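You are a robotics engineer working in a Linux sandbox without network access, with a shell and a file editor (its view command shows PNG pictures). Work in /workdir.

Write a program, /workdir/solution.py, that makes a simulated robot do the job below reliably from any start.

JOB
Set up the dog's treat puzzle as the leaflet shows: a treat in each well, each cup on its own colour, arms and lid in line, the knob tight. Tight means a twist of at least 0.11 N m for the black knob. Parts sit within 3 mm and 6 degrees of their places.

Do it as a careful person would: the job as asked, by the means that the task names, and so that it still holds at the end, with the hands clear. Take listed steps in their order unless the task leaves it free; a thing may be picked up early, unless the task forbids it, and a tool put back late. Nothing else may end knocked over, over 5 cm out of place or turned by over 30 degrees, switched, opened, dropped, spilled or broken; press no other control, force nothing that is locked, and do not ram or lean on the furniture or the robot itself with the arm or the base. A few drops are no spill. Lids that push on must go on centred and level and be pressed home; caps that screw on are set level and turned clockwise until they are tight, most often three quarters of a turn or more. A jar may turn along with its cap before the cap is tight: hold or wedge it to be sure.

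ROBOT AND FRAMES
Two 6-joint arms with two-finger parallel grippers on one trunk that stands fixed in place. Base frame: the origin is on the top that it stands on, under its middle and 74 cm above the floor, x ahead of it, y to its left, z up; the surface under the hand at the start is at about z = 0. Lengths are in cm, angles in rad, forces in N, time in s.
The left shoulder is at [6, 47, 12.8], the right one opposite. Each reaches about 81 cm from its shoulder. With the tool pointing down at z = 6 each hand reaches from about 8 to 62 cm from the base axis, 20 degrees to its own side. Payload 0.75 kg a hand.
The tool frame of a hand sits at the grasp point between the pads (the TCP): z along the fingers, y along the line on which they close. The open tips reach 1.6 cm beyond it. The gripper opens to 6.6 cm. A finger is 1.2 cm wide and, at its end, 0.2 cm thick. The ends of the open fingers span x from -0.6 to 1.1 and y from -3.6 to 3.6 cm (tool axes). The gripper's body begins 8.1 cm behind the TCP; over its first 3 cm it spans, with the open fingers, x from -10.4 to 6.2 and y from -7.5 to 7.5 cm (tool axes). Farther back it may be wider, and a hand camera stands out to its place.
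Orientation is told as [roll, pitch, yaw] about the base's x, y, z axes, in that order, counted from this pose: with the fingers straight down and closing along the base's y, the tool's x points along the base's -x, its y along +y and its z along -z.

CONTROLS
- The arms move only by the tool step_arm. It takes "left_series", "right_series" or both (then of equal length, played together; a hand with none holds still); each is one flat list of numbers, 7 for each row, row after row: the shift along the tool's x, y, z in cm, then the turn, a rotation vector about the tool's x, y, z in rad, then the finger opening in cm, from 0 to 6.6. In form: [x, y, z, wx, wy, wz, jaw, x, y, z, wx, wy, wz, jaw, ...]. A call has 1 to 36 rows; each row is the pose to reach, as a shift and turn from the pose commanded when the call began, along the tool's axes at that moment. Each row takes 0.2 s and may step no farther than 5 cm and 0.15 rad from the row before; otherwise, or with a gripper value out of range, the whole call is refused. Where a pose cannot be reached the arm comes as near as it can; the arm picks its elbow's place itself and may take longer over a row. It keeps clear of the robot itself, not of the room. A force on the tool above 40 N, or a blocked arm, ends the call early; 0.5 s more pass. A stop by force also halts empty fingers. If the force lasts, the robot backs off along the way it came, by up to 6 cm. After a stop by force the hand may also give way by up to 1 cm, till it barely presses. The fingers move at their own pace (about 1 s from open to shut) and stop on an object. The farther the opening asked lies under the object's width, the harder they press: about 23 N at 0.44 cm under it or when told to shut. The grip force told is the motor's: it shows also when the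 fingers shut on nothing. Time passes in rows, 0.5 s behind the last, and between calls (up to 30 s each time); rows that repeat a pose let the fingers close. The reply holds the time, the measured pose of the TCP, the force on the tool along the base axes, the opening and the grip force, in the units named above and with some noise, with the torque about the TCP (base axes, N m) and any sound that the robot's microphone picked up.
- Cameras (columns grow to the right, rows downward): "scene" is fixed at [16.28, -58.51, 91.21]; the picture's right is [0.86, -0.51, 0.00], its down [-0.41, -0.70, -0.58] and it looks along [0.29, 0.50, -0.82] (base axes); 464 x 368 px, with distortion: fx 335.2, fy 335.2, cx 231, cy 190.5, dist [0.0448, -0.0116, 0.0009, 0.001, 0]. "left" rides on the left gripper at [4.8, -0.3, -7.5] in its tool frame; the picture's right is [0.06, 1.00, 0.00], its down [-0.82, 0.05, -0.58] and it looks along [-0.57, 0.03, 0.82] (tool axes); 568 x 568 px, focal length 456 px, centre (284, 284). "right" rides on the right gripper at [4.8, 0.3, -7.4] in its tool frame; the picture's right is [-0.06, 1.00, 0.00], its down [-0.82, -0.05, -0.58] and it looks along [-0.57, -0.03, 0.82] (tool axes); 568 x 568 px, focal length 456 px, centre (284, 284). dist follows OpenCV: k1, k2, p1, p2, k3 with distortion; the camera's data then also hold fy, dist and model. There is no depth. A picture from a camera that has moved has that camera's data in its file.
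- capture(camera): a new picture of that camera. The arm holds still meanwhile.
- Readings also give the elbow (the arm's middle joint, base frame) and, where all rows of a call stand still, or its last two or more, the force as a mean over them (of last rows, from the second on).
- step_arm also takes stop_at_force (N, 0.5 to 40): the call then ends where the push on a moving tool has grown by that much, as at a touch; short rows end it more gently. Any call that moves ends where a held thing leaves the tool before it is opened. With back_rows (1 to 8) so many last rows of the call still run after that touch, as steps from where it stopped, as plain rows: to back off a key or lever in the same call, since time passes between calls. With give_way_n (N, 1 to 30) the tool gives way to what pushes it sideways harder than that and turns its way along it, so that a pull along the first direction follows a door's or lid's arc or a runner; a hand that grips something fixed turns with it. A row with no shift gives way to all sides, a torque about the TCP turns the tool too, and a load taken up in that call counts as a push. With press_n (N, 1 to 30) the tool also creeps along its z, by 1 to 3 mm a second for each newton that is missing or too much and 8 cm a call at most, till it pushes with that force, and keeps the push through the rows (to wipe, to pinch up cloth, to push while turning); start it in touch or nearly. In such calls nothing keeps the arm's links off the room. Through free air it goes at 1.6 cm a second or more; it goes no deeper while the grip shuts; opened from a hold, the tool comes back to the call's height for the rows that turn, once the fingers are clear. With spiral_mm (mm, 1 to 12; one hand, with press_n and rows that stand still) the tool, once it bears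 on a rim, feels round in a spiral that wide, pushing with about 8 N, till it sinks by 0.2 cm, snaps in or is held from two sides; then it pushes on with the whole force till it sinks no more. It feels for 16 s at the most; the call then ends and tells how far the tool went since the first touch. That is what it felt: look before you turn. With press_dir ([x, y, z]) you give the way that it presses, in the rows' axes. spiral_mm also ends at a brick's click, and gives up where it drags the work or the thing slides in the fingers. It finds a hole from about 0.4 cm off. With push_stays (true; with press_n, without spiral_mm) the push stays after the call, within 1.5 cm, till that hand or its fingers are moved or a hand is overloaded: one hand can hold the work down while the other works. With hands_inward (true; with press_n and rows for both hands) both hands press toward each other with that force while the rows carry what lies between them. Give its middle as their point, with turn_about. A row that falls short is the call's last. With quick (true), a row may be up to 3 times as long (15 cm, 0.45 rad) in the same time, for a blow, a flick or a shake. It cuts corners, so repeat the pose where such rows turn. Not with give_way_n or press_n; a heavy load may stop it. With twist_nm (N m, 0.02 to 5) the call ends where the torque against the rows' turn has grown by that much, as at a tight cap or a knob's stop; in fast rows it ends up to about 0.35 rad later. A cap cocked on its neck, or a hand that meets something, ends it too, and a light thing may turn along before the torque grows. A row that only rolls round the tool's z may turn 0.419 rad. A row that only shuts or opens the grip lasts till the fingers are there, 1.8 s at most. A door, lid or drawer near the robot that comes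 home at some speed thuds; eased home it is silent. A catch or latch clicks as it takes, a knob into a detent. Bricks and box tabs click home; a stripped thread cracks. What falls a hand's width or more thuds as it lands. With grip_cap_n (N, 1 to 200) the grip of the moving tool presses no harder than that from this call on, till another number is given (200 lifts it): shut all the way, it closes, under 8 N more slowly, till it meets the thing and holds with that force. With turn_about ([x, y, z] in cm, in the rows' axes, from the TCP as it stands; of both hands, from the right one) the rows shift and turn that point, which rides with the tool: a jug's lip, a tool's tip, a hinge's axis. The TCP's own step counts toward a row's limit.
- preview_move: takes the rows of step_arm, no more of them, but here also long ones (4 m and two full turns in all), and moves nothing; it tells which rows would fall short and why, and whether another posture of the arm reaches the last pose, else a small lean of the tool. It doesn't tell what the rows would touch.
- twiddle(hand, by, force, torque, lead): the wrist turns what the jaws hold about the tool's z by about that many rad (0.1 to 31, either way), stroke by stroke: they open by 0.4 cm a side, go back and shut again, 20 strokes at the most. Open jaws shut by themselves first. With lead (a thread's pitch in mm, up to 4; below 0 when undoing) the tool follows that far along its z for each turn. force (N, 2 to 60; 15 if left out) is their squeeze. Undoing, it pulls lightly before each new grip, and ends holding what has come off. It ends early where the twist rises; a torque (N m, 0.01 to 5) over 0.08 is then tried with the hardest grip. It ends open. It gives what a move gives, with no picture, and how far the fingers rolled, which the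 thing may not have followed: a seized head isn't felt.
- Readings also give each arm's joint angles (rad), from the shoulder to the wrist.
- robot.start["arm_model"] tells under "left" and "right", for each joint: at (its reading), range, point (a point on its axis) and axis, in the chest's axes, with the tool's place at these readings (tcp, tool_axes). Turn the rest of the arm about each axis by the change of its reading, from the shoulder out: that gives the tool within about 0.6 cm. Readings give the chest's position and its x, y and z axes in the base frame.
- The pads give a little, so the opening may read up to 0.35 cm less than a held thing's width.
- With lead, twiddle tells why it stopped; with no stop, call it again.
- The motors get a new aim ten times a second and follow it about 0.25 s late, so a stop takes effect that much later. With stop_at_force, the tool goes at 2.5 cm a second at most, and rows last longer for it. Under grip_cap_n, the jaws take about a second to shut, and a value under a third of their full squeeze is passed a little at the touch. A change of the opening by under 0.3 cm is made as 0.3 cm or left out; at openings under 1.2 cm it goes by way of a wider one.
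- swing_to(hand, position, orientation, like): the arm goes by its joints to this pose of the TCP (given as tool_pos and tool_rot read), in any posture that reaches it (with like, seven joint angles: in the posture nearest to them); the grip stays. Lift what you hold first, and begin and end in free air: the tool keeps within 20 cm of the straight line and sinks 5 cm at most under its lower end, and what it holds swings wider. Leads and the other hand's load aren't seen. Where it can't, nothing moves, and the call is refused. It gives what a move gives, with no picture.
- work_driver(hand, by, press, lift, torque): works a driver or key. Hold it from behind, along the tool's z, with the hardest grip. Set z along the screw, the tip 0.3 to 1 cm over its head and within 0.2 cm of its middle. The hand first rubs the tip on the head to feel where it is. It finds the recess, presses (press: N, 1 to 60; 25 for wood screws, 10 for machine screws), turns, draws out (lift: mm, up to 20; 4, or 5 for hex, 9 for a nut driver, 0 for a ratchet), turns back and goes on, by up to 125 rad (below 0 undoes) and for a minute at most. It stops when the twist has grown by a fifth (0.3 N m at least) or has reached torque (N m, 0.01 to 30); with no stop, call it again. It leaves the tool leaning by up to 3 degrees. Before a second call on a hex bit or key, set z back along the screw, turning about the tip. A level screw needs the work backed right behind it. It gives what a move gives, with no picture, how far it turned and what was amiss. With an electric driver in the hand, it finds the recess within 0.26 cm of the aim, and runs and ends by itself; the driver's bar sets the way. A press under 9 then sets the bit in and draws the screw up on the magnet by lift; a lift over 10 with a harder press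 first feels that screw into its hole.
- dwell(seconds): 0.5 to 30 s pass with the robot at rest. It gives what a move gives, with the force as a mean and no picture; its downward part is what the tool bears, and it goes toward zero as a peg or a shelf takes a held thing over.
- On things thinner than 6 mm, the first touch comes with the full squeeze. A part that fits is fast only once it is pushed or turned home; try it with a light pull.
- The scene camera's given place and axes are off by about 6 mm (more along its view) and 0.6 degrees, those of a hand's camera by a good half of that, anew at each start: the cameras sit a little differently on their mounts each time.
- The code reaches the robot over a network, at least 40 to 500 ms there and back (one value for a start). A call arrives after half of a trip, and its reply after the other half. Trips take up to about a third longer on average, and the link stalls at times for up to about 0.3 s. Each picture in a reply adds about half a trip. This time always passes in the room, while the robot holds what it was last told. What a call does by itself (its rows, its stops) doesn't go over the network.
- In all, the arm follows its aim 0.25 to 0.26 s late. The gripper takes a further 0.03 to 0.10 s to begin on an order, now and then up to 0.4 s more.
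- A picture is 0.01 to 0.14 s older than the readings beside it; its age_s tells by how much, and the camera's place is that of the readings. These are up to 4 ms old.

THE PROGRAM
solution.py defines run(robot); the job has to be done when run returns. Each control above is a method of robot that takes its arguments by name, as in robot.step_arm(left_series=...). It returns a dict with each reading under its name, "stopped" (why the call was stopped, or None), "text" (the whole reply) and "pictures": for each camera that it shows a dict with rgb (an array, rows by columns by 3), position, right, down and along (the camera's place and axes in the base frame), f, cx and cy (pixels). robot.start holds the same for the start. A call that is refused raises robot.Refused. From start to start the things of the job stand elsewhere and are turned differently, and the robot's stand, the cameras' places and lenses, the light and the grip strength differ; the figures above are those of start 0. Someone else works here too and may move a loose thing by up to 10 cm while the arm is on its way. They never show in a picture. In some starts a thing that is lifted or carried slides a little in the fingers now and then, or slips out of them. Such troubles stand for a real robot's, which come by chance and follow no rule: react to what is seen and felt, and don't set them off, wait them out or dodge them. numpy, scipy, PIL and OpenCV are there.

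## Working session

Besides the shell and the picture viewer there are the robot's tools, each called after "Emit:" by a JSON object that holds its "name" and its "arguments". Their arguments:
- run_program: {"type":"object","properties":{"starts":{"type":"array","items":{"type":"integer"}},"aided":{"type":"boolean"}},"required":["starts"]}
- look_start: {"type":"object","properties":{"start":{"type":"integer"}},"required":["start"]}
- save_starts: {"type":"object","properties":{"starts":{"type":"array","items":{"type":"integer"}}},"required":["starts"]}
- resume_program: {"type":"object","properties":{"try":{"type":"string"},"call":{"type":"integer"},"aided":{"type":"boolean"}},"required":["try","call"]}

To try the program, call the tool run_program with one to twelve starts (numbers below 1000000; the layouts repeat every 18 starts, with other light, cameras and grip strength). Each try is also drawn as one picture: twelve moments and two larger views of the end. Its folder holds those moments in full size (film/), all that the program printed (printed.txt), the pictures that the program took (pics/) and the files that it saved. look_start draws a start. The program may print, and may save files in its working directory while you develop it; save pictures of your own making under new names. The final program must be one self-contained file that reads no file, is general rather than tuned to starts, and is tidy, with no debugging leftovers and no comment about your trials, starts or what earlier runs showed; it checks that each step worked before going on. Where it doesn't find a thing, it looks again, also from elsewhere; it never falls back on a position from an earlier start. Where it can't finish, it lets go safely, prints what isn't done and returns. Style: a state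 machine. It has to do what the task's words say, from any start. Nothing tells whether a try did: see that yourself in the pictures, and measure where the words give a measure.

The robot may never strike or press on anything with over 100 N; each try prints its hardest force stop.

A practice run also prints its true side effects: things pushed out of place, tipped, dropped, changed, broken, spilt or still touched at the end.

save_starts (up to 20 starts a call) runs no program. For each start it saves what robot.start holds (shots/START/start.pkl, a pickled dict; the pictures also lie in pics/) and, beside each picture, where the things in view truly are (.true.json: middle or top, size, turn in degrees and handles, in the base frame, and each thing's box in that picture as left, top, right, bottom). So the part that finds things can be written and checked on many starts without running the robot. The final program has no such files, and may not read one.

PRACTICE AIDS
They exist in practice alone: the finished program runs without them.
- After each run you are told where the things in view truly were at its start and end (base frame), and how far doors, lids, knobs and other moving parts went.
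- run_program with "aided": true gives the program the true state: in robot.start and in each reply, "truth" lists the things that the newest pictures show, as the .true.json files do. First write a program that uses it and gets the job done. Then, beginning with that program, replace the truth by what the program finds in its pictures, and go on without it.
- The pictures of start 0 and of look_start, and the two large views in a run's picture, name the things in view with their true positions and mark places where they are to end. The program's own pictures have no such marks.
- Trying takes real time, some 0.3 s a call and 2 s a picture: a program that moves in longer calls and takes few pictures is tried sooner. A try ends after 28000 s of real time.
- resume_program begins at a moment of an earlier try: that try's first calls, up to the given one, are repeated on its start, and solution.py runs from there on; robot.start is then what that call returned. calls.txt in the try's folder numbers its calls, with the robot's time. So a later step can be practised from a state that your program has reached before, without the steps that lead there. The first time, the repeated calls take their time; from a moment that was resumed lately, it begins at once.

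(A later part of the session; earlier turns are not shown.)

View /workdir/dev/v.png

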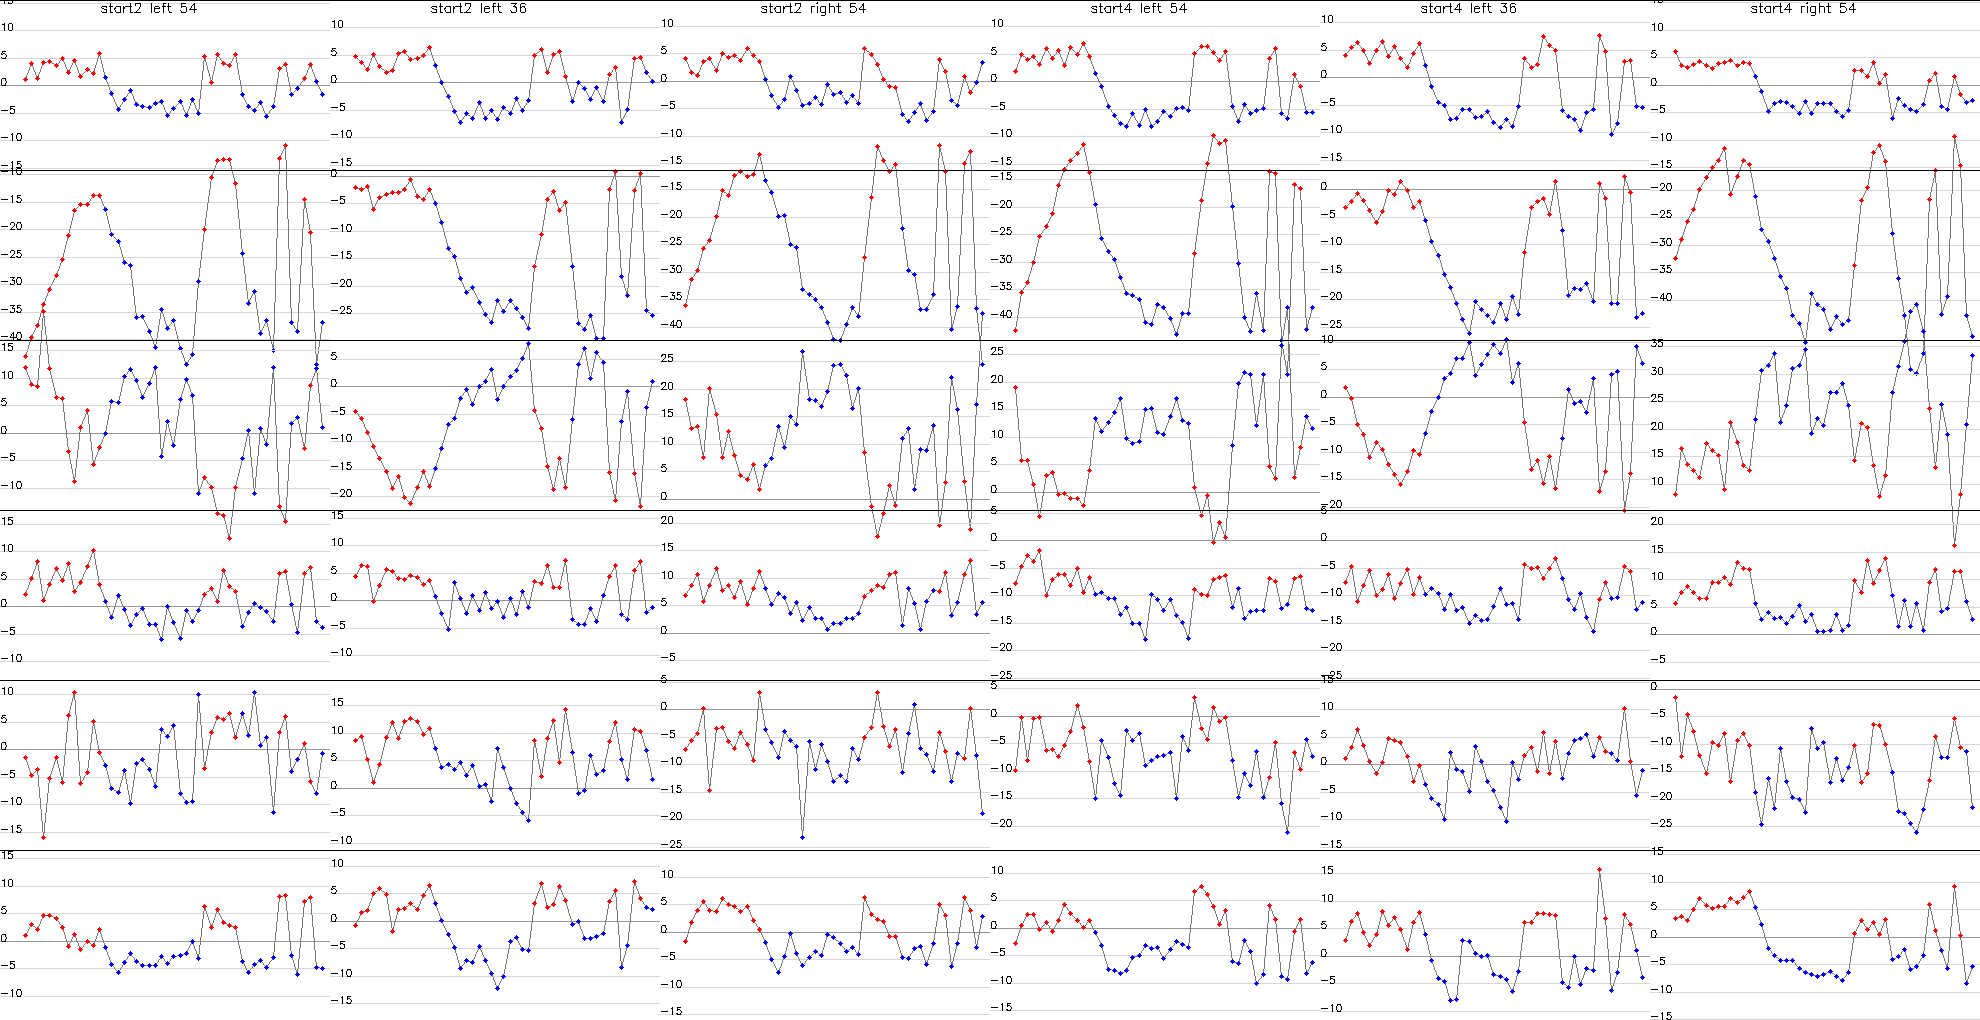

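```bash
cd /workdir && wc -l src/*.py && cat src/a_head.py src/b_parts.py src/d_arm.py
```

```text
   93 src/a_head.py
  127 src/b_parts.py
  303 src/c_vision.py
  140 src/d_arm.py
  166 src/e_hand.py
  205 src/f_scene.py
  415 src/g_job.py
 1449 total
"""Sets up the dog's treat puzzle with two soft arms and their hand cameras.

Lengths are in cm, angles in rad. A pose is a pair (position, rotation matrix); the
origin of a part is the middle of its underside. The arms' readings are some degrees
off, so each hand is calibrated on its own fingers and on the puzzle board, and every
grasp and placement is aimed from a fresh close picture.
"""
from dataclasses import dataclass, field

import cv2
import numpy as np
from numpy.linalg import norm
from scipy import ndimage
from scipy.spatial.transform import Rotation

# ---------------------------------------------------------------- geometry

UP = np.array([0.0, 0.0, 1.0])
DOWN = np.diag([-1.0, 1.0, -1.0])


def rz(a):
    c, s = np.cos(a), np.sin(a)
    return np.array([[c, -s, 0.0], [s, c, 0.0], [0.0, 0.0, 1.0]])


def ry(a):
    c, s = np.cos(a), np.sin(a)
    return np.array([[c, 0.0, s], [0.0, 1.0, 0.0], [-s, 0.0, c]])


def rexp(w):
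    return cv2.Rodrigues(np.array(w, float))[0]


def rlog(R):
    return Rotation.from_matrix(R).as_rotvec()


def wrap(a, period=2 * np.pi):
    return (a + period / 2) % period - period / 2


def heading(R):
    """Turn about the vertical of a part, or of a tool that points downward."""
    return np.arctan2(-R[0, 1], R[1, 1])


def lean(R):
    return np.arccos(min(1.0, abs(R[2, 2])))


def attitude(yaw, tilt=0.0):
    """Tool axes with level jaws and the fingers tilted towards the heading yaw."""
    return rz(yaw) @ ry(-tilt) @ DOWN


def compose(a, b):
    return a[0] + a[1] @ b[0], a[1] @ b[1]


def invert(a):
    return -a[1].T @ a[0], a[1].T


def apply(pose, points):
    return pose[0] + np.asarray(points) @ pose[1].T


def raised(pose, dz):
    return pose[0] + dz * UP, pose[1]


def upright(x, y, z, yaw=0.0):
    return np.array([x, y, z], float), rz(yaw)


def circle(radius, z=0.0, x=0.0, y=0.0, n=48):
    t = np.arange(n) * 2 * np.pi / n
    return np.c_[x + radius * np.cos(t), y + radius * np.sin(t), np.full(n, z)]


def slab(half_x, half_y, corner, levels):
    """Hull points of a rounded box; levels are pairs (height, inset)."""
    return np.vstack([circle(corner - inset, z, sx * (half_x - corner), sy * (half_y - corner), n=24)
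                      for z, inset in levels for sx in (-1, 1) for sy in (-1, 1)])


def turned(levels):
    """Hull points of a round thing; levels are pairs (height, radius)."""
    return np.vstack([circle(radius, z) for z, radius in levels])


# ---------------------------------------------------------------- the things

@dataclass
class Shape:
    colour: str
    half_length: float
    half_width: float
    height: float
    hull: np.ndarray
    outline: np.ndarray = None                      # what shows as its colour, if not the hull
    holes: list = field(default_factory=list)       # (x, radius) of rims in the top face
    spots: list = field(default_factory=list)       # (x, y, colour) of discs on the top face
    bite: float = 1.0                               # fingertips this far below the top
    pad: float = 0.25                               # held this far along the tool's x
    squeeze: float = 15.0                           # N

    def __post_init__(self):
        self.is_round = self.half_length == self.half_width
        if self.is_round:
            self.top = np.vstack([circle(self.half_width * k, self.height, n=n) for k, n in ((1, 16), (0.5, 6))])
        else:
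            self.top = np.array([(x, y, self.height) for x in np.linspace(-1, 1, 21) * self.half_length
                                 for y in np.linspace(-1, 1, 7) * self.half_width])


BOARD_TOP = 2.3
POST_TOP = 10.3
RING_TOP = 3.0
TRAY_TOP = 0.4
SPOT_RADIUS = 2.9
SPOTS = {"red": (-11.5, -6.2), "yellow": (11.5, -6.2), "blue": (11.5, 6.2), "green": (-11.5, 6.2)}
ARM_WELL = 4.8
ARM_WELL_DEPTH = 1.8
BORE = (0.0, 0.65)


def bar(colour, height, holes, bite):
    hull = slab(7.2, 2.4, 1.2, [(0.0, 0.2), (0.2, 0.0), (height - 0.2, 0.0), (height, 0.2)])
    return Shape(colour, 7.2, 2.4, height, hull, holes=holes, bite=bite, squeeze=20.0)


def cup(colour):
    return Shape(colour, 2.3, 2.3, 3.8, turned([(0.0, 2.3), (3.5, 2.3), (3.8, 2.15)]), bite=2.0, squeeze=10.0)


BOARD = Shape("wood", 15.5, 10.0, BOARD_TOP, slab(15.5, 10.0, 2.5, [(0.0, 0.0), (2.15, 0.0), (BOARD_TOP, 0.15)]),
              spots=[(x, y, colour) for colour, (x, y) in SPOTS.items()])
POST = Shape("wood", 0.6, 0.6, POST_TOP, turned([(BOARD_TOP, 0.6), (POST_TOP, 0.6)]))
SUNK_TREAT = Shape(None, 1.2, 1.2, 1.6, circle(1.17, 1.5))
SHAPES = {
    "spacer": Shape("pale", 1.8, 1.8, 0.9, turned([(0.0, 1.8), (0.9, 1.8)]), outline=circle(1.775, 0.9), bite=0.72),
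    "orange arm": bar("orange", 2.3, [BORE, (-ARM_WELL, 1.58), (ARM_WELL, 1.58)], 1.9),
    "teal arm": bar("teal", 2.3, [BORE, (-ARM_WELL, 1.58), (ARM_WELL, 1.58)], 1.9),
    "lid": bar("purple", 1.2, [BORE], 1.0),
    "knob": Shape("dark", 1.7, 1.7, 2.8, turned([(0.0, 1.0), (1.0, 1.65), (2.6, 1.65), (2.8, 1.5)]),
                  bite=1.6, pad=0.0),
    "treat": Shape("brown", 1.2, 1.2, 1.6, turned([(0.0, 1.12), (0.1, 1.18), (1.5, 1.18), (1.6, 1.08)]),
                   bite=0.7, squeeze=5.0),
    **{colour + " cup": cup(colour) for colour in SPOTS},
}


@dataclass(eq=False)
class Step:
    """One line of the leaflet: a kind of part and its seat, in the board's frame."""
    name: str
    where: str
    seat: tuple
    entry: float                # from this height down its underside is guided
    rim: float = 0.0            # the fingertips stay above this
    carrier: "Step" = None      # the arm whose well is the seat


def leaflet():
    steps, z = [], BOARD_TOP
    for name in ("spacer", "orange arm", "teal arm", "lid", "knob"):
        layer = Step(name, "on the post", (0.0, 0.0, z), POST_TOP)
        z += SHAPES[name].height
        steps.append(layer)
        steps += [Step("treat", "in the " + name, (x, 0.0, z - ARM_WELL_DEPTH), z, z, layer)
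                  for x, _ in SHAPES[name].holes[1:]]
    steps += [Step("treat", f"in the {colour} well", (x, y, BOARD_TOP), RING_TOP, RING_TOP)
              for colour, (x, y) in SPOTS.items()]
    steps += [Step(colour + " cup", "on its colour", (x, y, BOARD_TOP), BOARD_TOP + SHAPES["treat"].height)
              for colour, (x, y) in SPOTS.items()]
    return steps


FULL_OPENING = 6.6
TIP = np.array([0.3, 0.0, 1.6])                     # between the fingertips, in the tool frame


def finger_edge(opening, side):
    """The corners that outline a finger in its hand's camera, in the tool frame."""
    corners = np.array([[1.74, 1.56, -2.4], [0.815, 0.166, 1.6], [0.815, 0.0, 1.6],
                        [-0.172, 0.0, 1.6], [-1.586, 0.387, -2.4]])
    return (corners + [0.0, opening / 2, 0.0]) * [1.0, side, 1.0]


def tip_level(tool):
    return apply(tool, TIP)[2] - 0.55 * abs(tool[1][2, 0])


def grip_pose(shape, pose, yaw, tilt):
    """The tool's pose when it holds an upright part."""
    axes = attitude(yaw, tilt)
    middle = pose[0] + (shape.height - shape.bite / 2 + 0.45 * abs(np.sin(tilt))) * UP
    return middle - axes @ [shape.pad, 0.0, TIP[2] - shape.bite / 2 / np.cos(tilt)], axes


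def gripper_gap(points, tool, opening):
    """Least distance from points to the fingers, the gripper's body and its camera."""
    x, y, z = apply(invert(tool), points[points[:, 2] > tip_level(tool) - 0.05]).T
    y, back = np.abs(y), TIP[2] - z
    fingers = [-back, back - 10, opening / 2 - y, y - opening / 2 - 0.2 - 0.37 * back,
               x - 0.9 - 0.25 * back, -0.3 - 0.36 * back - x]
    body = [z + 8.1, -24 - z, y - 7.5, x - 6.2, -10.4 - x]
    camera = [z + 6.5, -14 - z, y - 2.5, x - 7.5, 3.0 - x]
    return min(np.max(sides, axis=0).min(initial=20.0) for sides in (fingers, body, camera))


def part_gap(points, shape, pose):
    """Least distance from points to a carried part."""
    x, y, z = apply(invert(pose), points).T
    return np.max([np.abs(x) - shape.half_length, np.abs(y) - shape.half_width, -z], axis=0).min(initial=20.0)


# ---------------------------------------------------------------- the arms

class Arm:
    """Kinematics of one arm, in the frame of its own readings."""

    LEAST_BEND = 0.24

    def __init__(self, start, name):
        model = start["arm_model"][name]
        points = np.array(model["point"])
        upper = points[3] - points[1]
        self.shoulder = points[1] + start["chest position"]
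        self.upper, self.fore, self.hand = norm(upper), norm(points[5] - points[3]), norm(model["tcp"] - points[5])
        self.bend = np.arctan2(np.cross(UP, upper) @ model["axis"][1], upper[2]) - model["at"][1]
        self.limits = np.array(model["range"])[[0, 1, 3, 4, 5, 6]]
        self.side = np.sign(self.shoulder[1])

    def forward(self, q):
        swivel = rz(q[0])
        fore = swivel @ ry(q[1] + q[2])
        tool = fore @ rz(q[3]) @ ry(q[4]) @ rz(q[5])
        upper = swivel @ ry(q[1] + self.bend)
        return self.shoulder + self.upper * upper[:, 2] + self.fore * fore[:, 2] + self.hand * tool[:, 2], tool

    def inverse(self, pose):
        wrist = pose[0] - self.hand * pose[1][:, 2] - self.shoulder
        cosine = (wrist @ wrist - self.upper ** 2 - self.fore ** 2) / (2 * self.upper * self.fore)
        elbow = np.arccos(np.clip(cosine, -1.0, 1.0))
        swivel = np.arctan2(wrist[1], wrist[0])
        lift = (np.arctan2(norm(wrist[:2]), wrist[2]) - self.bend
                - np.arctan2(self.fore * np.sin(elbow), self.upper + self.fore * np.cos(elbow)))
        w = (rz(swivel) @ ry(lift + elbow + self.bend)).T @ pose[1]
        return np.array([swivel, lift, elbow + self.bend, np.arctan2(w[1, 2], w[0, 2]),
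                         np.arccos(np.clip(w[2, 2], -1.0, 1.0)), np.arctan2(w[2, 1], -w[2, 0])])

    def margin(self, q):
        """How far the joints are from their limits and the elbow from being stretched."""
        return min((q - self.limits[:, 0]).min(), (self.limits[:, 1] - q).min(), q[2] - self.bend - self.LEAST_BEND)

    def loads(self, q):
        """Levers of the weight about shoulder and elbow, as shares of the longest."""
        fore, hand = np.sin(q[1] + q[2]), np.sin(q[1] + q[2] + q[4])
        return np.array([0.55 * np.sin(q[1] + self.bend) + 0.35 * fore + 0.1 * hand, 0.8 * fore + 0.2 * hand])

    def friction(self, q):
        """Half the dead band of each joint, and how far its middle lies from the command."""
        radius = norm((self.forward(q)[0] - self.shoulder)[:2])
        band = np.array([6.0, np.interp(radius, [25, 52], [7.0, 12.0]), 6.5, 2.5, 2.0, 5.0])
        return band / 1000, np.array([0.0, np.interp(radius, [25, 60], [-1.0, -26.0]), 0.0, 0.0, 0.0, 0.0]) / 1000

    def azimuth(self, point):
        return np.arctan2(point[1] - self.shoulder[1], point[0] - self.shoulder[0])

    def to_polar(self, pose):
        """Azimuth and radius about the shoulder, height, heading from the azimuth, and lean."""
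        azimuth, yaw = self.azimuth(pose[0]), heading(pose[1])
        return np.r_[azimuth, norm((pose[0] - self.shoulder)[:2]), pose[0][2], wrap(yaw - azimuth),
                     rlog(rz(-yaw) @ pose[1] @ DOWN)]

    def from_polar(self, v):
        position = np.r_[self.shoulder[:2] + v[1] * np.array([np.cos(v[0]), np.sin(v[0])]), v[2]]
        return position, rz(v[0] + v[3]) @ rexp(v[4:]) @ DOWN

    def outlook(self, azimuth, radius, z, tilt):
        return self.from_polar(np.r_[azimuth, radius, z, 0.0, 0.0, -tilt, 0.0])

    def within_reach(self, pose):
        """The pose, drawn in towards the shoulder as far as the arm's length demands."""
        wrist = pose[0] - self.hand * pose[1][:, 2] - self.shoulder
        longest = (self.upper + self.fore) * np.cos(self.LEAST_BEND / 2)
        excess = norm(wrist[:2]) - np.sqrt(max(longest ** 2 - wrist[2] ** 2, 100.0))
        return pose[0] - max(excess, 0.0) * np.r_[wrist[:2], 0.0] / norm(wrist[:2]), pose[1]

    def path(self, waypoints, step=3.0):
        """Poses that swing round the shoulder through the waypoints and slow down at the end."""
        corners = [self.to_polar(pose) for pose in waypoints]
        points = corners[:1]
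        for a, b in zip(corners, corners[1:]):
            d = b - a
            rows = max(norm([d[0] * max(a[1], b[1]), d[1], d[2]]) / step, (abs(d[0] + d[3]) + norm(d[4:])) / 0.09)
            points += list(np.linspace(a, b, int(np.ceil(rows - 1e-3)) + 1)[1:])
        points = points + corners[-1:] if len(points) == 1 else points
        points.insert(-1, 0.3 * points[-2] + 0.7 * points[-1])
        return [self.within_reach(self.from_polar(v)) for v in points[1:]]


class Calibration:
    """Kalman filter over the errors of both arms and the pose of the board.

    Per arm: six joint offsets, two sags, the shift of its foot, and shift and turn of its camera.
    """

    SPREAD = np.r_[0.02, 0.012, 0.012, 0.05, 0.025, 0.05, 0.01, 0.01, 0.3, 0.3, 0.2, [0.04] * 3, [0.006] * 3]
    VIEW_NOISE = np.diag(np.square([0.04] * 3 + [0.002] * 3))
    BOARD_DRIFT = (0.05, 0.05, 0.002)
    SIZE = len(SPREAD)

    def __init__(self):
        self.state = np.zeros(2 * self.SIZE + 3)
        self.cov = np.diag(np.square(np.r_[self.SPREAD, self.SPREAD, 1.0, 1.0, 1.0]))

    def of(self, index, state=None):
        return (self.state if state is None else state)[index * self.SIZE:(index + 1) * self.SIZE]

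    @property
    def board(self):
        x, y, yaw = self.state[-3:]
        return upright(x, y, 0.0, yaw)

    def update(self, hand, view, fit, known):
        """Takes in a fit of the board, made about the view's tool point; False if it makes no sense."""
        pivot, camera = view.tool[0], view.camera
        weight = fit.information @ np.linalg.inv(np.eye(6) + self.VIEW_NOISE @ fit.information)

        def miss(state):
            x, y, yaw = state[-3:]
            expected = compose(camera, compose(invert(hand.poses(view.reading, state)[1]), upright(x, y, 0.0, yaw)))
            change = compose(fit.pose, invert(expected))
            return np.r_[apply(change, pivot) - pivot, rlog(change[1])]

        for has_moved in (False, True)[not known:]:
            prior, cov = self.state.copy(), self.cov.copy()
            if has_moved:
                prior[-3:] = *fit.pose[0][:2], heading(fit.pose[1])
            cov[-3:, -3:] += np.diag(np.square([5.0, 5.0, 0.3] if has_moved else self.BOARD_DRIFT))
            state, firmness = prior, np.linalg.inv(cov)
            for _ in range(2):
                residual = miss(state)
                slope = np.column_stack([(residual - miss(state + 1e-4 * e)) / 1e-4 for e in np.eye(len(state))])
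                cov = np.linalg.inv(firmness + slope.T @ weight @ slope)
                state = prior + cov @ slope.T @ weight @ (residual + slope @ (state - prior))
            residual = miss(state)
            self.strain = residual @ weight @ residual + (state - prior) @ firmness @ (state - prior)
            if self.strain < 50:
                self.state, self.cov = state, (cov + cov.T) / 2
                view.tool, view.camera = hand.poses(view.reading)
                return True
        return False
```

```bash
cd /workdir && cat src/e_hand.py src/f_scene.py
```

```text
class Setback(Exception):
    """Something went wrong that another try may mend."""


class Hand:
    """An arm with its gripper and camera, moved by calibrated poses."""

    STICKY = np.array([5.0, 2.5, 3.0, 0.6, 0.6, 2.0]) / 1000    # smaller joint steps are left out

    def __init__(self, robot, index, name, calibration):
        self.robot, self.index, self.name, self.calibration = robot, index, name, calibration
        self.arm = Arm(robot.start, name)
        self.note(robot.start)
        self.mount = compose(invert(self.reading), self.camera_of(robot.start["pictures"][name]))
        self.mount_shift = np.zeros(3)
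        self.gains = np.ones(3)
        self.jaw = FULL_OPENING
        self.forget_command()

    # what the readings mean

    @staticmethod
    def camera_of(picture):
        u, _, v = np.linalg.svd(np.c_[picture["right"], picture["down"], picture["along"]])
        return np.array(picture["position"], float), u @ v

    def note(self, reply):
        axes = Rotation.from_euler("xyz", reply[self.name + "_tool_rot"]).as_matrix() @ DOWN
        self.reading = np.array(reply[self.name + "_tool_pos"], float), axes
        self.opening = reply[self.name + "_opening"]

    @property
    def joints(self):
        return self.arm.inverse(self.reading)

    @property
    def tool(self):
        return self.tool_at(self.joints)

    def offsets(self, q, errors):
        return errors[:6] + np.r_[0.0, errors[6:8] * self.arm.loads(q), 0.0, 0.0, 0.0]

    def tool_at(self, q, state=None):
        errors = self.calibration.of(self.index, state)
        position, axes = self.arm.forward(q + self.offsets(q, errors))
        return position + errors[8:11], axes

    def joints_for(self, pose):
        errors = self.calibration.of(self.index)
        q = self.arm.inverse((pose[0] - errors[8:11], pose[1]))
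        return q - self.offsets(q, errors)

    def poses(self, reading, state=None):
        """The poses of tool and camera that belong to a reading."""
        errors = self.calibration.of(self.index, state)
        tool = self.tool_at(self.arm.inverse(reading), state)
        mount = self.mount[0] + self.mount_shift + errors[11:14], rexp(errors[14:17]) @ self.mount[1]
        return tool, compose(tool, mount)

    def margin(self, pose):
        return self.arm.margin(self.joints_for(pose))

    # the camera

    def snap(self):
        picture = self.robot.capture(camera=self.name)["pictures"][self.name]
        self.reading = compose(self.camera_of(picture), invert(self.mount))
        return picture

    def view(self, picture):
        reading = compose(self.camera_of(picture), invert(self.mount))
        view = View(picture, self.gains, reading, *self.poses(reading))
        view.hide_fingers(self.opening)
        return view

    def look(self):
        return self.view(self.snap())

    def learn_camera(self, pictures):
        """Takes white balance and the camera's true place from pictures of the table with open fingers."""
        self.gains = table_gains(pictures)
        shifts = [fit_mount(View(picture, self.gains, None, None, self.mount), self.opening) for picture in pictures]
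        shifts = [shift for shift in shifts if shift is not None]
        if shifts:
            self.mount_shift = np.median(shifts, axis=0)
        return bool(shifts)

    # moving

    def forget_command(self):
        self.command = self.arm.forward(self.joints + self.arm.friction(self.joints)[1])
        self.bias = np.zeros(6)

    def row(self, pose):
        shift, turn = compose(invert(self.command), pose)
        return [float(value) for value in (*shift, *rlog(turn), self.jaw)]

    def send(self, commands, **options):
        series = [value for pose in commands for value in self.row(pose)]
        reply = self.robot.step_arm(**{self.name + "_series": series}, **options)
        self.note(reply)
        self.command = commands[-1]
        if reply["stopped"]:
            self.forget_command()
            raise Setback(f"the {self.name} hand was stopped: {reply['stopped']}")

    def follow(self, targets, touching=False):
        """Plays joint targets, leading each joint that has to move by its friction."""
        start, way, commands = self.joints, np.zeros(6), []
        last, aim = start.copy(), self.arm.inverse(self.command)
        for q in targets:
            moves = np.abs(q - last) > np.where(way * (q - last) > 0, 0.0, self.STICKY)
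            way[moves], last[moves] = np.sign(q - last)[moves], q[moves]
            band, sag = self.arm.friction(q)
            aim = np.where(way != 0, last + self.bias + sag + way * band, aim)
            commands.append(self.arm.forward(aim))
        self.send(commands)
        if not touching:
            lag = aim - self.joints - sag
            moved = way * (self.joints - start) > 0.002
            self.bias += 0.6 * moved * (lag - way * band - self.bias)
            self.bias = np.clip(self.bias, lag - 1.1 * band, lag + 1.1 * band)
            if np.abs(self.bias).max() > 0.04:
                self.forget_command()

    def travel(self, path):
        for i in range(0, len(path), 24):
            self.follow([self.joints_for(pose) for pose in path[i:i + 24]])

    def slide(self, pose, step=1.5):
        self.travel(self.arm.path([self.tool, pose], step))

    def nudge(self, pose, point, sticky=1.0, touching=False):
        """A short move. Joints of the arm that would hardly turn stay, and the wrist brings the point home."""
        start, q = self.joints, self.joints_for(pose)
        q[:3] = np.where(np.abs(q - start) > sticky * self.STICKY, q, start)[:3]

        def miss(joints):
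            tool = self.tool_at(joints)
            return np.r_[(apply(pose, point) - apply(tool, point))[:2], wrap(heading(pose[1]) - heading(tool[1]))]

        error = miss(q)
        slope = np.column_stack([(error - miss(q + 1e-4 * e)) / 1e-4 for e in np.eye(6)[3:]])
        q[3:] += np.linalg.solve(slope.T @ slope + 1e-3 * np.eye(3), slope.T @ error)
        rows = 1 + int(max(norm(pose[0] - self.tool[0]) / 0.5, np.abs(q - start).max() / 0.06))
        self.follow(np.linspace(start, q, min(rows, 24) + 1)[1:], touching)

    def settle(self, pose, point, tolerance=0.05, height=0.15):
        """Nudges until a point of the tool is where it would be at the pose; tells how far off it stays."""
        for sticky in (1.0, 1.0, 1.5, 2.0, 2.0, 2.0, None):
            miss = apply(pose, point) - apply(self.tool, point)
            turn = norm(rlog(pose[1].T @ self.tool[1]))
            if sticky is None or (norm(miss[:2]) < tolerance and abs(miss[2]) < height and turn < 0.025):
                return norm(miss[:2])
            self.nudge(pose, point, sticky if abs(miss[2]) < height else 1.0)

    def set_jaw(self, opening, **options):
        self.jaw = min(opening, FULL_OPENING)
        self.send([self.command] * 2, **options)

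    def can_reach(self, pose):
        """Asks the robot, which also keeps clear of its own body."""
        row = self.row(self.arm.forward(self.joints_for(pose)))
        return "every row is in reach" in self.robot.preview_move(**{self.name + "_series": row})


# ---------------------------------------------------------------- the scene

@dataclass(eq=False)
class Part:
    name: str
    pose: tuple         # in the base frame while loose, in the tool's while held, in the board's once placed

    @property
    def shape(self):
        return SHAPES[self.name]


class Scene:
    """What is known of the table and of the things on it."""

    CELLS = np.stack(np.meshgrid(np.arange(8.0, 86.0), np.arange(-75.0, 76.0), [0.0], indexing="ij"), -1)[:, :, 0]
    ROBOT = np.vstack([circle(radius, z, x, y, 24) for x, y, radius, top in
                       ((0, 0, 5, 40), (4, 47, 7, 14), (4, -47, 7, 14)) for z in range(2, top, 3)])

    def __init__(self, calibration):
        self.calibration = calibration
        self.loose, self.placed, self.sightings = [], {}, []
        self.bare, self.pale, self.filled = np.zeros((3, *self.CELLS.shape[:2]))
        self.walls = self.ROBOT

    @property
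    def board(self):
        return self.calibration.board

    def on_board(self, but=None):
        return [(POST, self.board)] + [(part.shape, compose(self.board, part.pose))
                                       for part in self.placed.values() if part is not but]

    def lying(self, but=None):
        return [(part.shape, part.pose) for part in self.loose if part is not but]

    def obstacles(self, but=None):
        things = [(BOARD, self.board)] + self.on_board(but) + self.lying(but)
        return np.vstack([self.walls] + [apply(pose, shape.top) for shape, pose in things])

    @staticmethod
    def hidden(view, things, margin=3):
        mask = view.hidden.copy()
        for shape, pose in things:
            body = apply(pose, shape.hull)
            if ((body - view.camera[0]) @ view.camera[1][:, 2]).max() > 1.0:
                view.cover(body, margin, mask)
        return mask

    def seat(self, step):
        x, y, z = step.seat
        if step.carrier in self.placed:
            carrier = self.placed[step.carrier].pose
            x, y = carrier[0][:2] + rz(wrap(heading(carrier[1]), np.pi))[:2, :2] @ [x, y]
        return compose(self.board, upright(x, y, z))

    def sight(self, view, name):
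        """Fits of the loose parts of a kind in a picture."""
        hidden = self.hidden(view, [(BOARD, self.board)] + self.on_board(), 1)
        shape = SHAPES[name]
        for fit in find_parts(view, name, TRAY_TOP * (name == "treat"), hidden):
            table = share_around(view, "table", shape, fit.pose, hidden)
            if name == "treat":
                if share_around(view, "orange", shape, fit.pose, hidden) < 0.4:
                    yield fit
            elif table > 0.45:
                yield fit

    def take_stock(self, view, names):
        """Notes the parts in a picture; of several sightings of one part the best counts."""
        for name in names:
            for fit in self.sight(view, name):
                worth = fit.match * fit.seen / norm(fit.pose[0] - view.camera[0])
                self.sightings.append((worth, Part(name, fit.pose)))

    def adopt_sightings(self):
        found = []
        for _, part in sorted(self.sightings, key=lambda sighting: -sighting[0]):
            same = [other for other in found if other.name == part.name
                    and (part.name != "treat" or norm(other.pose[0] - part.pose[0]) < 2.2)]
            if not same and norm(self.walls - part.pose[0], axis=1).min() > 2.0:
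                found.append(part)
        names = {part.name for part in found}
        self.loose = [part for part in self.loose if part.name not in names] + found
        self.sightings = []

    def map_table(self, view):
        uv = view.project(self.CELLS)
        near = norm(self.CELLS - view.camera[0], axis=-1) < 75
        seen = near & view.shows(uv, self.hidden(view, [(BOARD, self.board)] + self.on_board() + self.lying()))
        self.filled += seen
        self.bare += seen * (sample(view.masks["table"], uv) > 0.5)
        self.pale += seen * (sample(view.masks["pale"], uv) > 0.5)

    def distance_to(self, points):
        gaps = self.CELLS[:, :, None, :2] - np.asarray(points)[:, :2]
        return norm(gaps, axis=-1).min(-1, initial=99.0)

    def tray_cells(self):
        """The cells round treats that lie close to at least two others."""
        treats = np.array([part.pose[0] for part in self.loose if part.name == "treat"]).reshape(-1, 3)
        near = (norm(treats[:, None] - treats, axis=-1) < 8.0).sum(1) > 2
        return self.distance_to(treats[near]) < 6.5

    def raise_walls(self):
        """Pale things that hide the table, like leaflet, jar and wall, rise steeply from their near side."""
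        covered = (self.bare < 0.3 * self.filled) & ~self.tray_cells()
        pale = ndimage.uniform_filter(1.0 * (covered & (self.pale > 0)), 5) > 0.3
        blocked = ndimage.binary_opening(ndimage.binary_closing(covered & pale, np.ones((5, 5))), np.ones((4, 4)))
        depth = np.zeros(blocked.shape)
        for i in range(1, len(depth)):
            depth[i] = np.where(blocked[i], depth[i - 1] + 1, np.where(self.filled[i] == 0, depth[i - 1], 0))
        cells, height = self.CELLS[depth > 0], np.minimum(2.0 + 3.0 * depth[depth > 0], 32.0)
        shell = (ndimage.binary_erosion(depth > 0) == 0)[depth > 0]
        columns = [cells[shell & (height > z)] + z * UP for z in range(1, 32, 3)]
        self.walls = np.vstack([self.ROBOT, (cells + height[:, None] * UP)[height < 32]] + columns)

    def room(self, but):
        """For each cell, how far the bare table reaches round it."""
        free = (self.bare > 0.5 * self.filled) & ~self.tray_cells()
        for shape, pose in [(BOARD, self.board)] + self.lying(but):
            free &= self.distance_to(apply(pose, shape.top)) > 1.2
        return ndimage.distance_transform_edt(np.pad(free, 1))[1:-1, 1:-1]


# ---------------------------------------------------------------- planning

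TILTS = (0.0, 0.12, 0.24, 0.36, 0.48, 0.6, -0.15, -0.3)
TRAVEL_HEIGHT = 18.0


@dataclass
class Stance:
    """How a hand stands at a part; the cost is infinite where it can't."""
    cost: float
    hand: Hand = None
    yaw: float = 0.0
    tilt: float = 0.0


NO_STANCE = Stance(np.inf)


def jaw_for(shape):
    return min(2 * shape.half_width + 1.3, FULL_OPENING)


def best_stance(hand, shape, pose, tilt, lift, obstacles, ruled_out=()):
    """The best heading at which a tilted hand holds a part at a pose and can lift it clear."""
    azimuth = hand.arm.azimuth(pose[0])
    yaws = azimuth + np.arange(24) * np.pi / 12 if shape.is_round else heading(pose[1]) + np.array([0.0, np.pi])
    obstacles = obstacles[norm((obstacles - pose[0])[:, :2], axis=1) < 26]
    best = NO_STANCE
    for yaw in sorted(yaws, key=lambda yaw: abs(wrap(yaw - azimuth))):
        cost = 0.25 * abs(wrap(yaw - azimuth))
        if cost > best.cost:
            break
        tool = grip_pose(shape, pose, yaw, tilt)
        if any(name == hand.name and norm(tool[0] - other[0]) < 2 and norm(rlog(tool[1].T @ other[1])) < 0.1
               for name, other in ruled_out):
            continue
        margin = min(hand.margin(tool), hand.margin(raised(tool, lift)))
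        gap = gripper_gap(obstacles, tool, jaw_for(shape)) if margin > 0.04 else 0.0
        cost += 4 * max(0.0, 0.2 - margin) + 0.5 * max(0.0, 2.2 - gap) ** 2
        if gap > 0.3 and cost < best.cost:
            best = Stance(cost, hand, yaw, tilt)
    return best


def best_move(picks, puts):
    """The cheapest pair of stances with the same hand and tilt, and its cost."""
    cost, pick, put = min(((pick.cost + put.cost + 2.5 * abs(pick.tilt), pick, put) for pick, put in zip(picks, puts)),
                          key=lambda move: move[0])
    return cost, pick, put


def route(hand, goal, obstacles, load=None):
    """A path to a pose that passes over the puzzle and, drawn in if need be, round tall things."""
    arm, start = hand.arm, hand.tool

    def gap(tool):
        free = gripper_gap(obstacles, tool, hand.opening)
        return min(free, part_gap(obstacles, load.shape, compose(tool, load.pose))) if load else free

    if norm((goal[0] - start[0])[:2]) < 2.0 and norm(rlog(goal[1].T @ start[1])) < 0.15:
        return arm.path([start, goal])
    over = [raised(pose, max(0.0, TRAVEL_HEIGHT - pose[0][2])) for pose in (start, goal)]
    wanted, best = min(2.0, gap(start), gap(goal)) - 0.2, None
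    for radius in (90, 48, 40, 30):
        inner = [arm.from_polar(np.minimum(arm.to_polar(pose), [9, radius, 99, 9, 9, 9, 9])) for pose in over]
        path = arm.path([start, over[0], *inner, over[1], goal])
        least = min(gap(pose) for pose in path)
        if best is None or least > best[0] + 0.1:
            best = least, path
        if least > wanted:
            break
    return best[1]


def viewpoint(hand, point, distance, turn=0.0, tilt=0.0):
    """A pose from which the hand's camera has a point above its fingers."""
    axes = attitude(hand.arm.azimuth(point) + turn, tilt)
    return hand.arm.within_reach((point - axes @ (hand.mount[0] + distance * np.array([-0.34, 0.0, 0.94])), axes))
```

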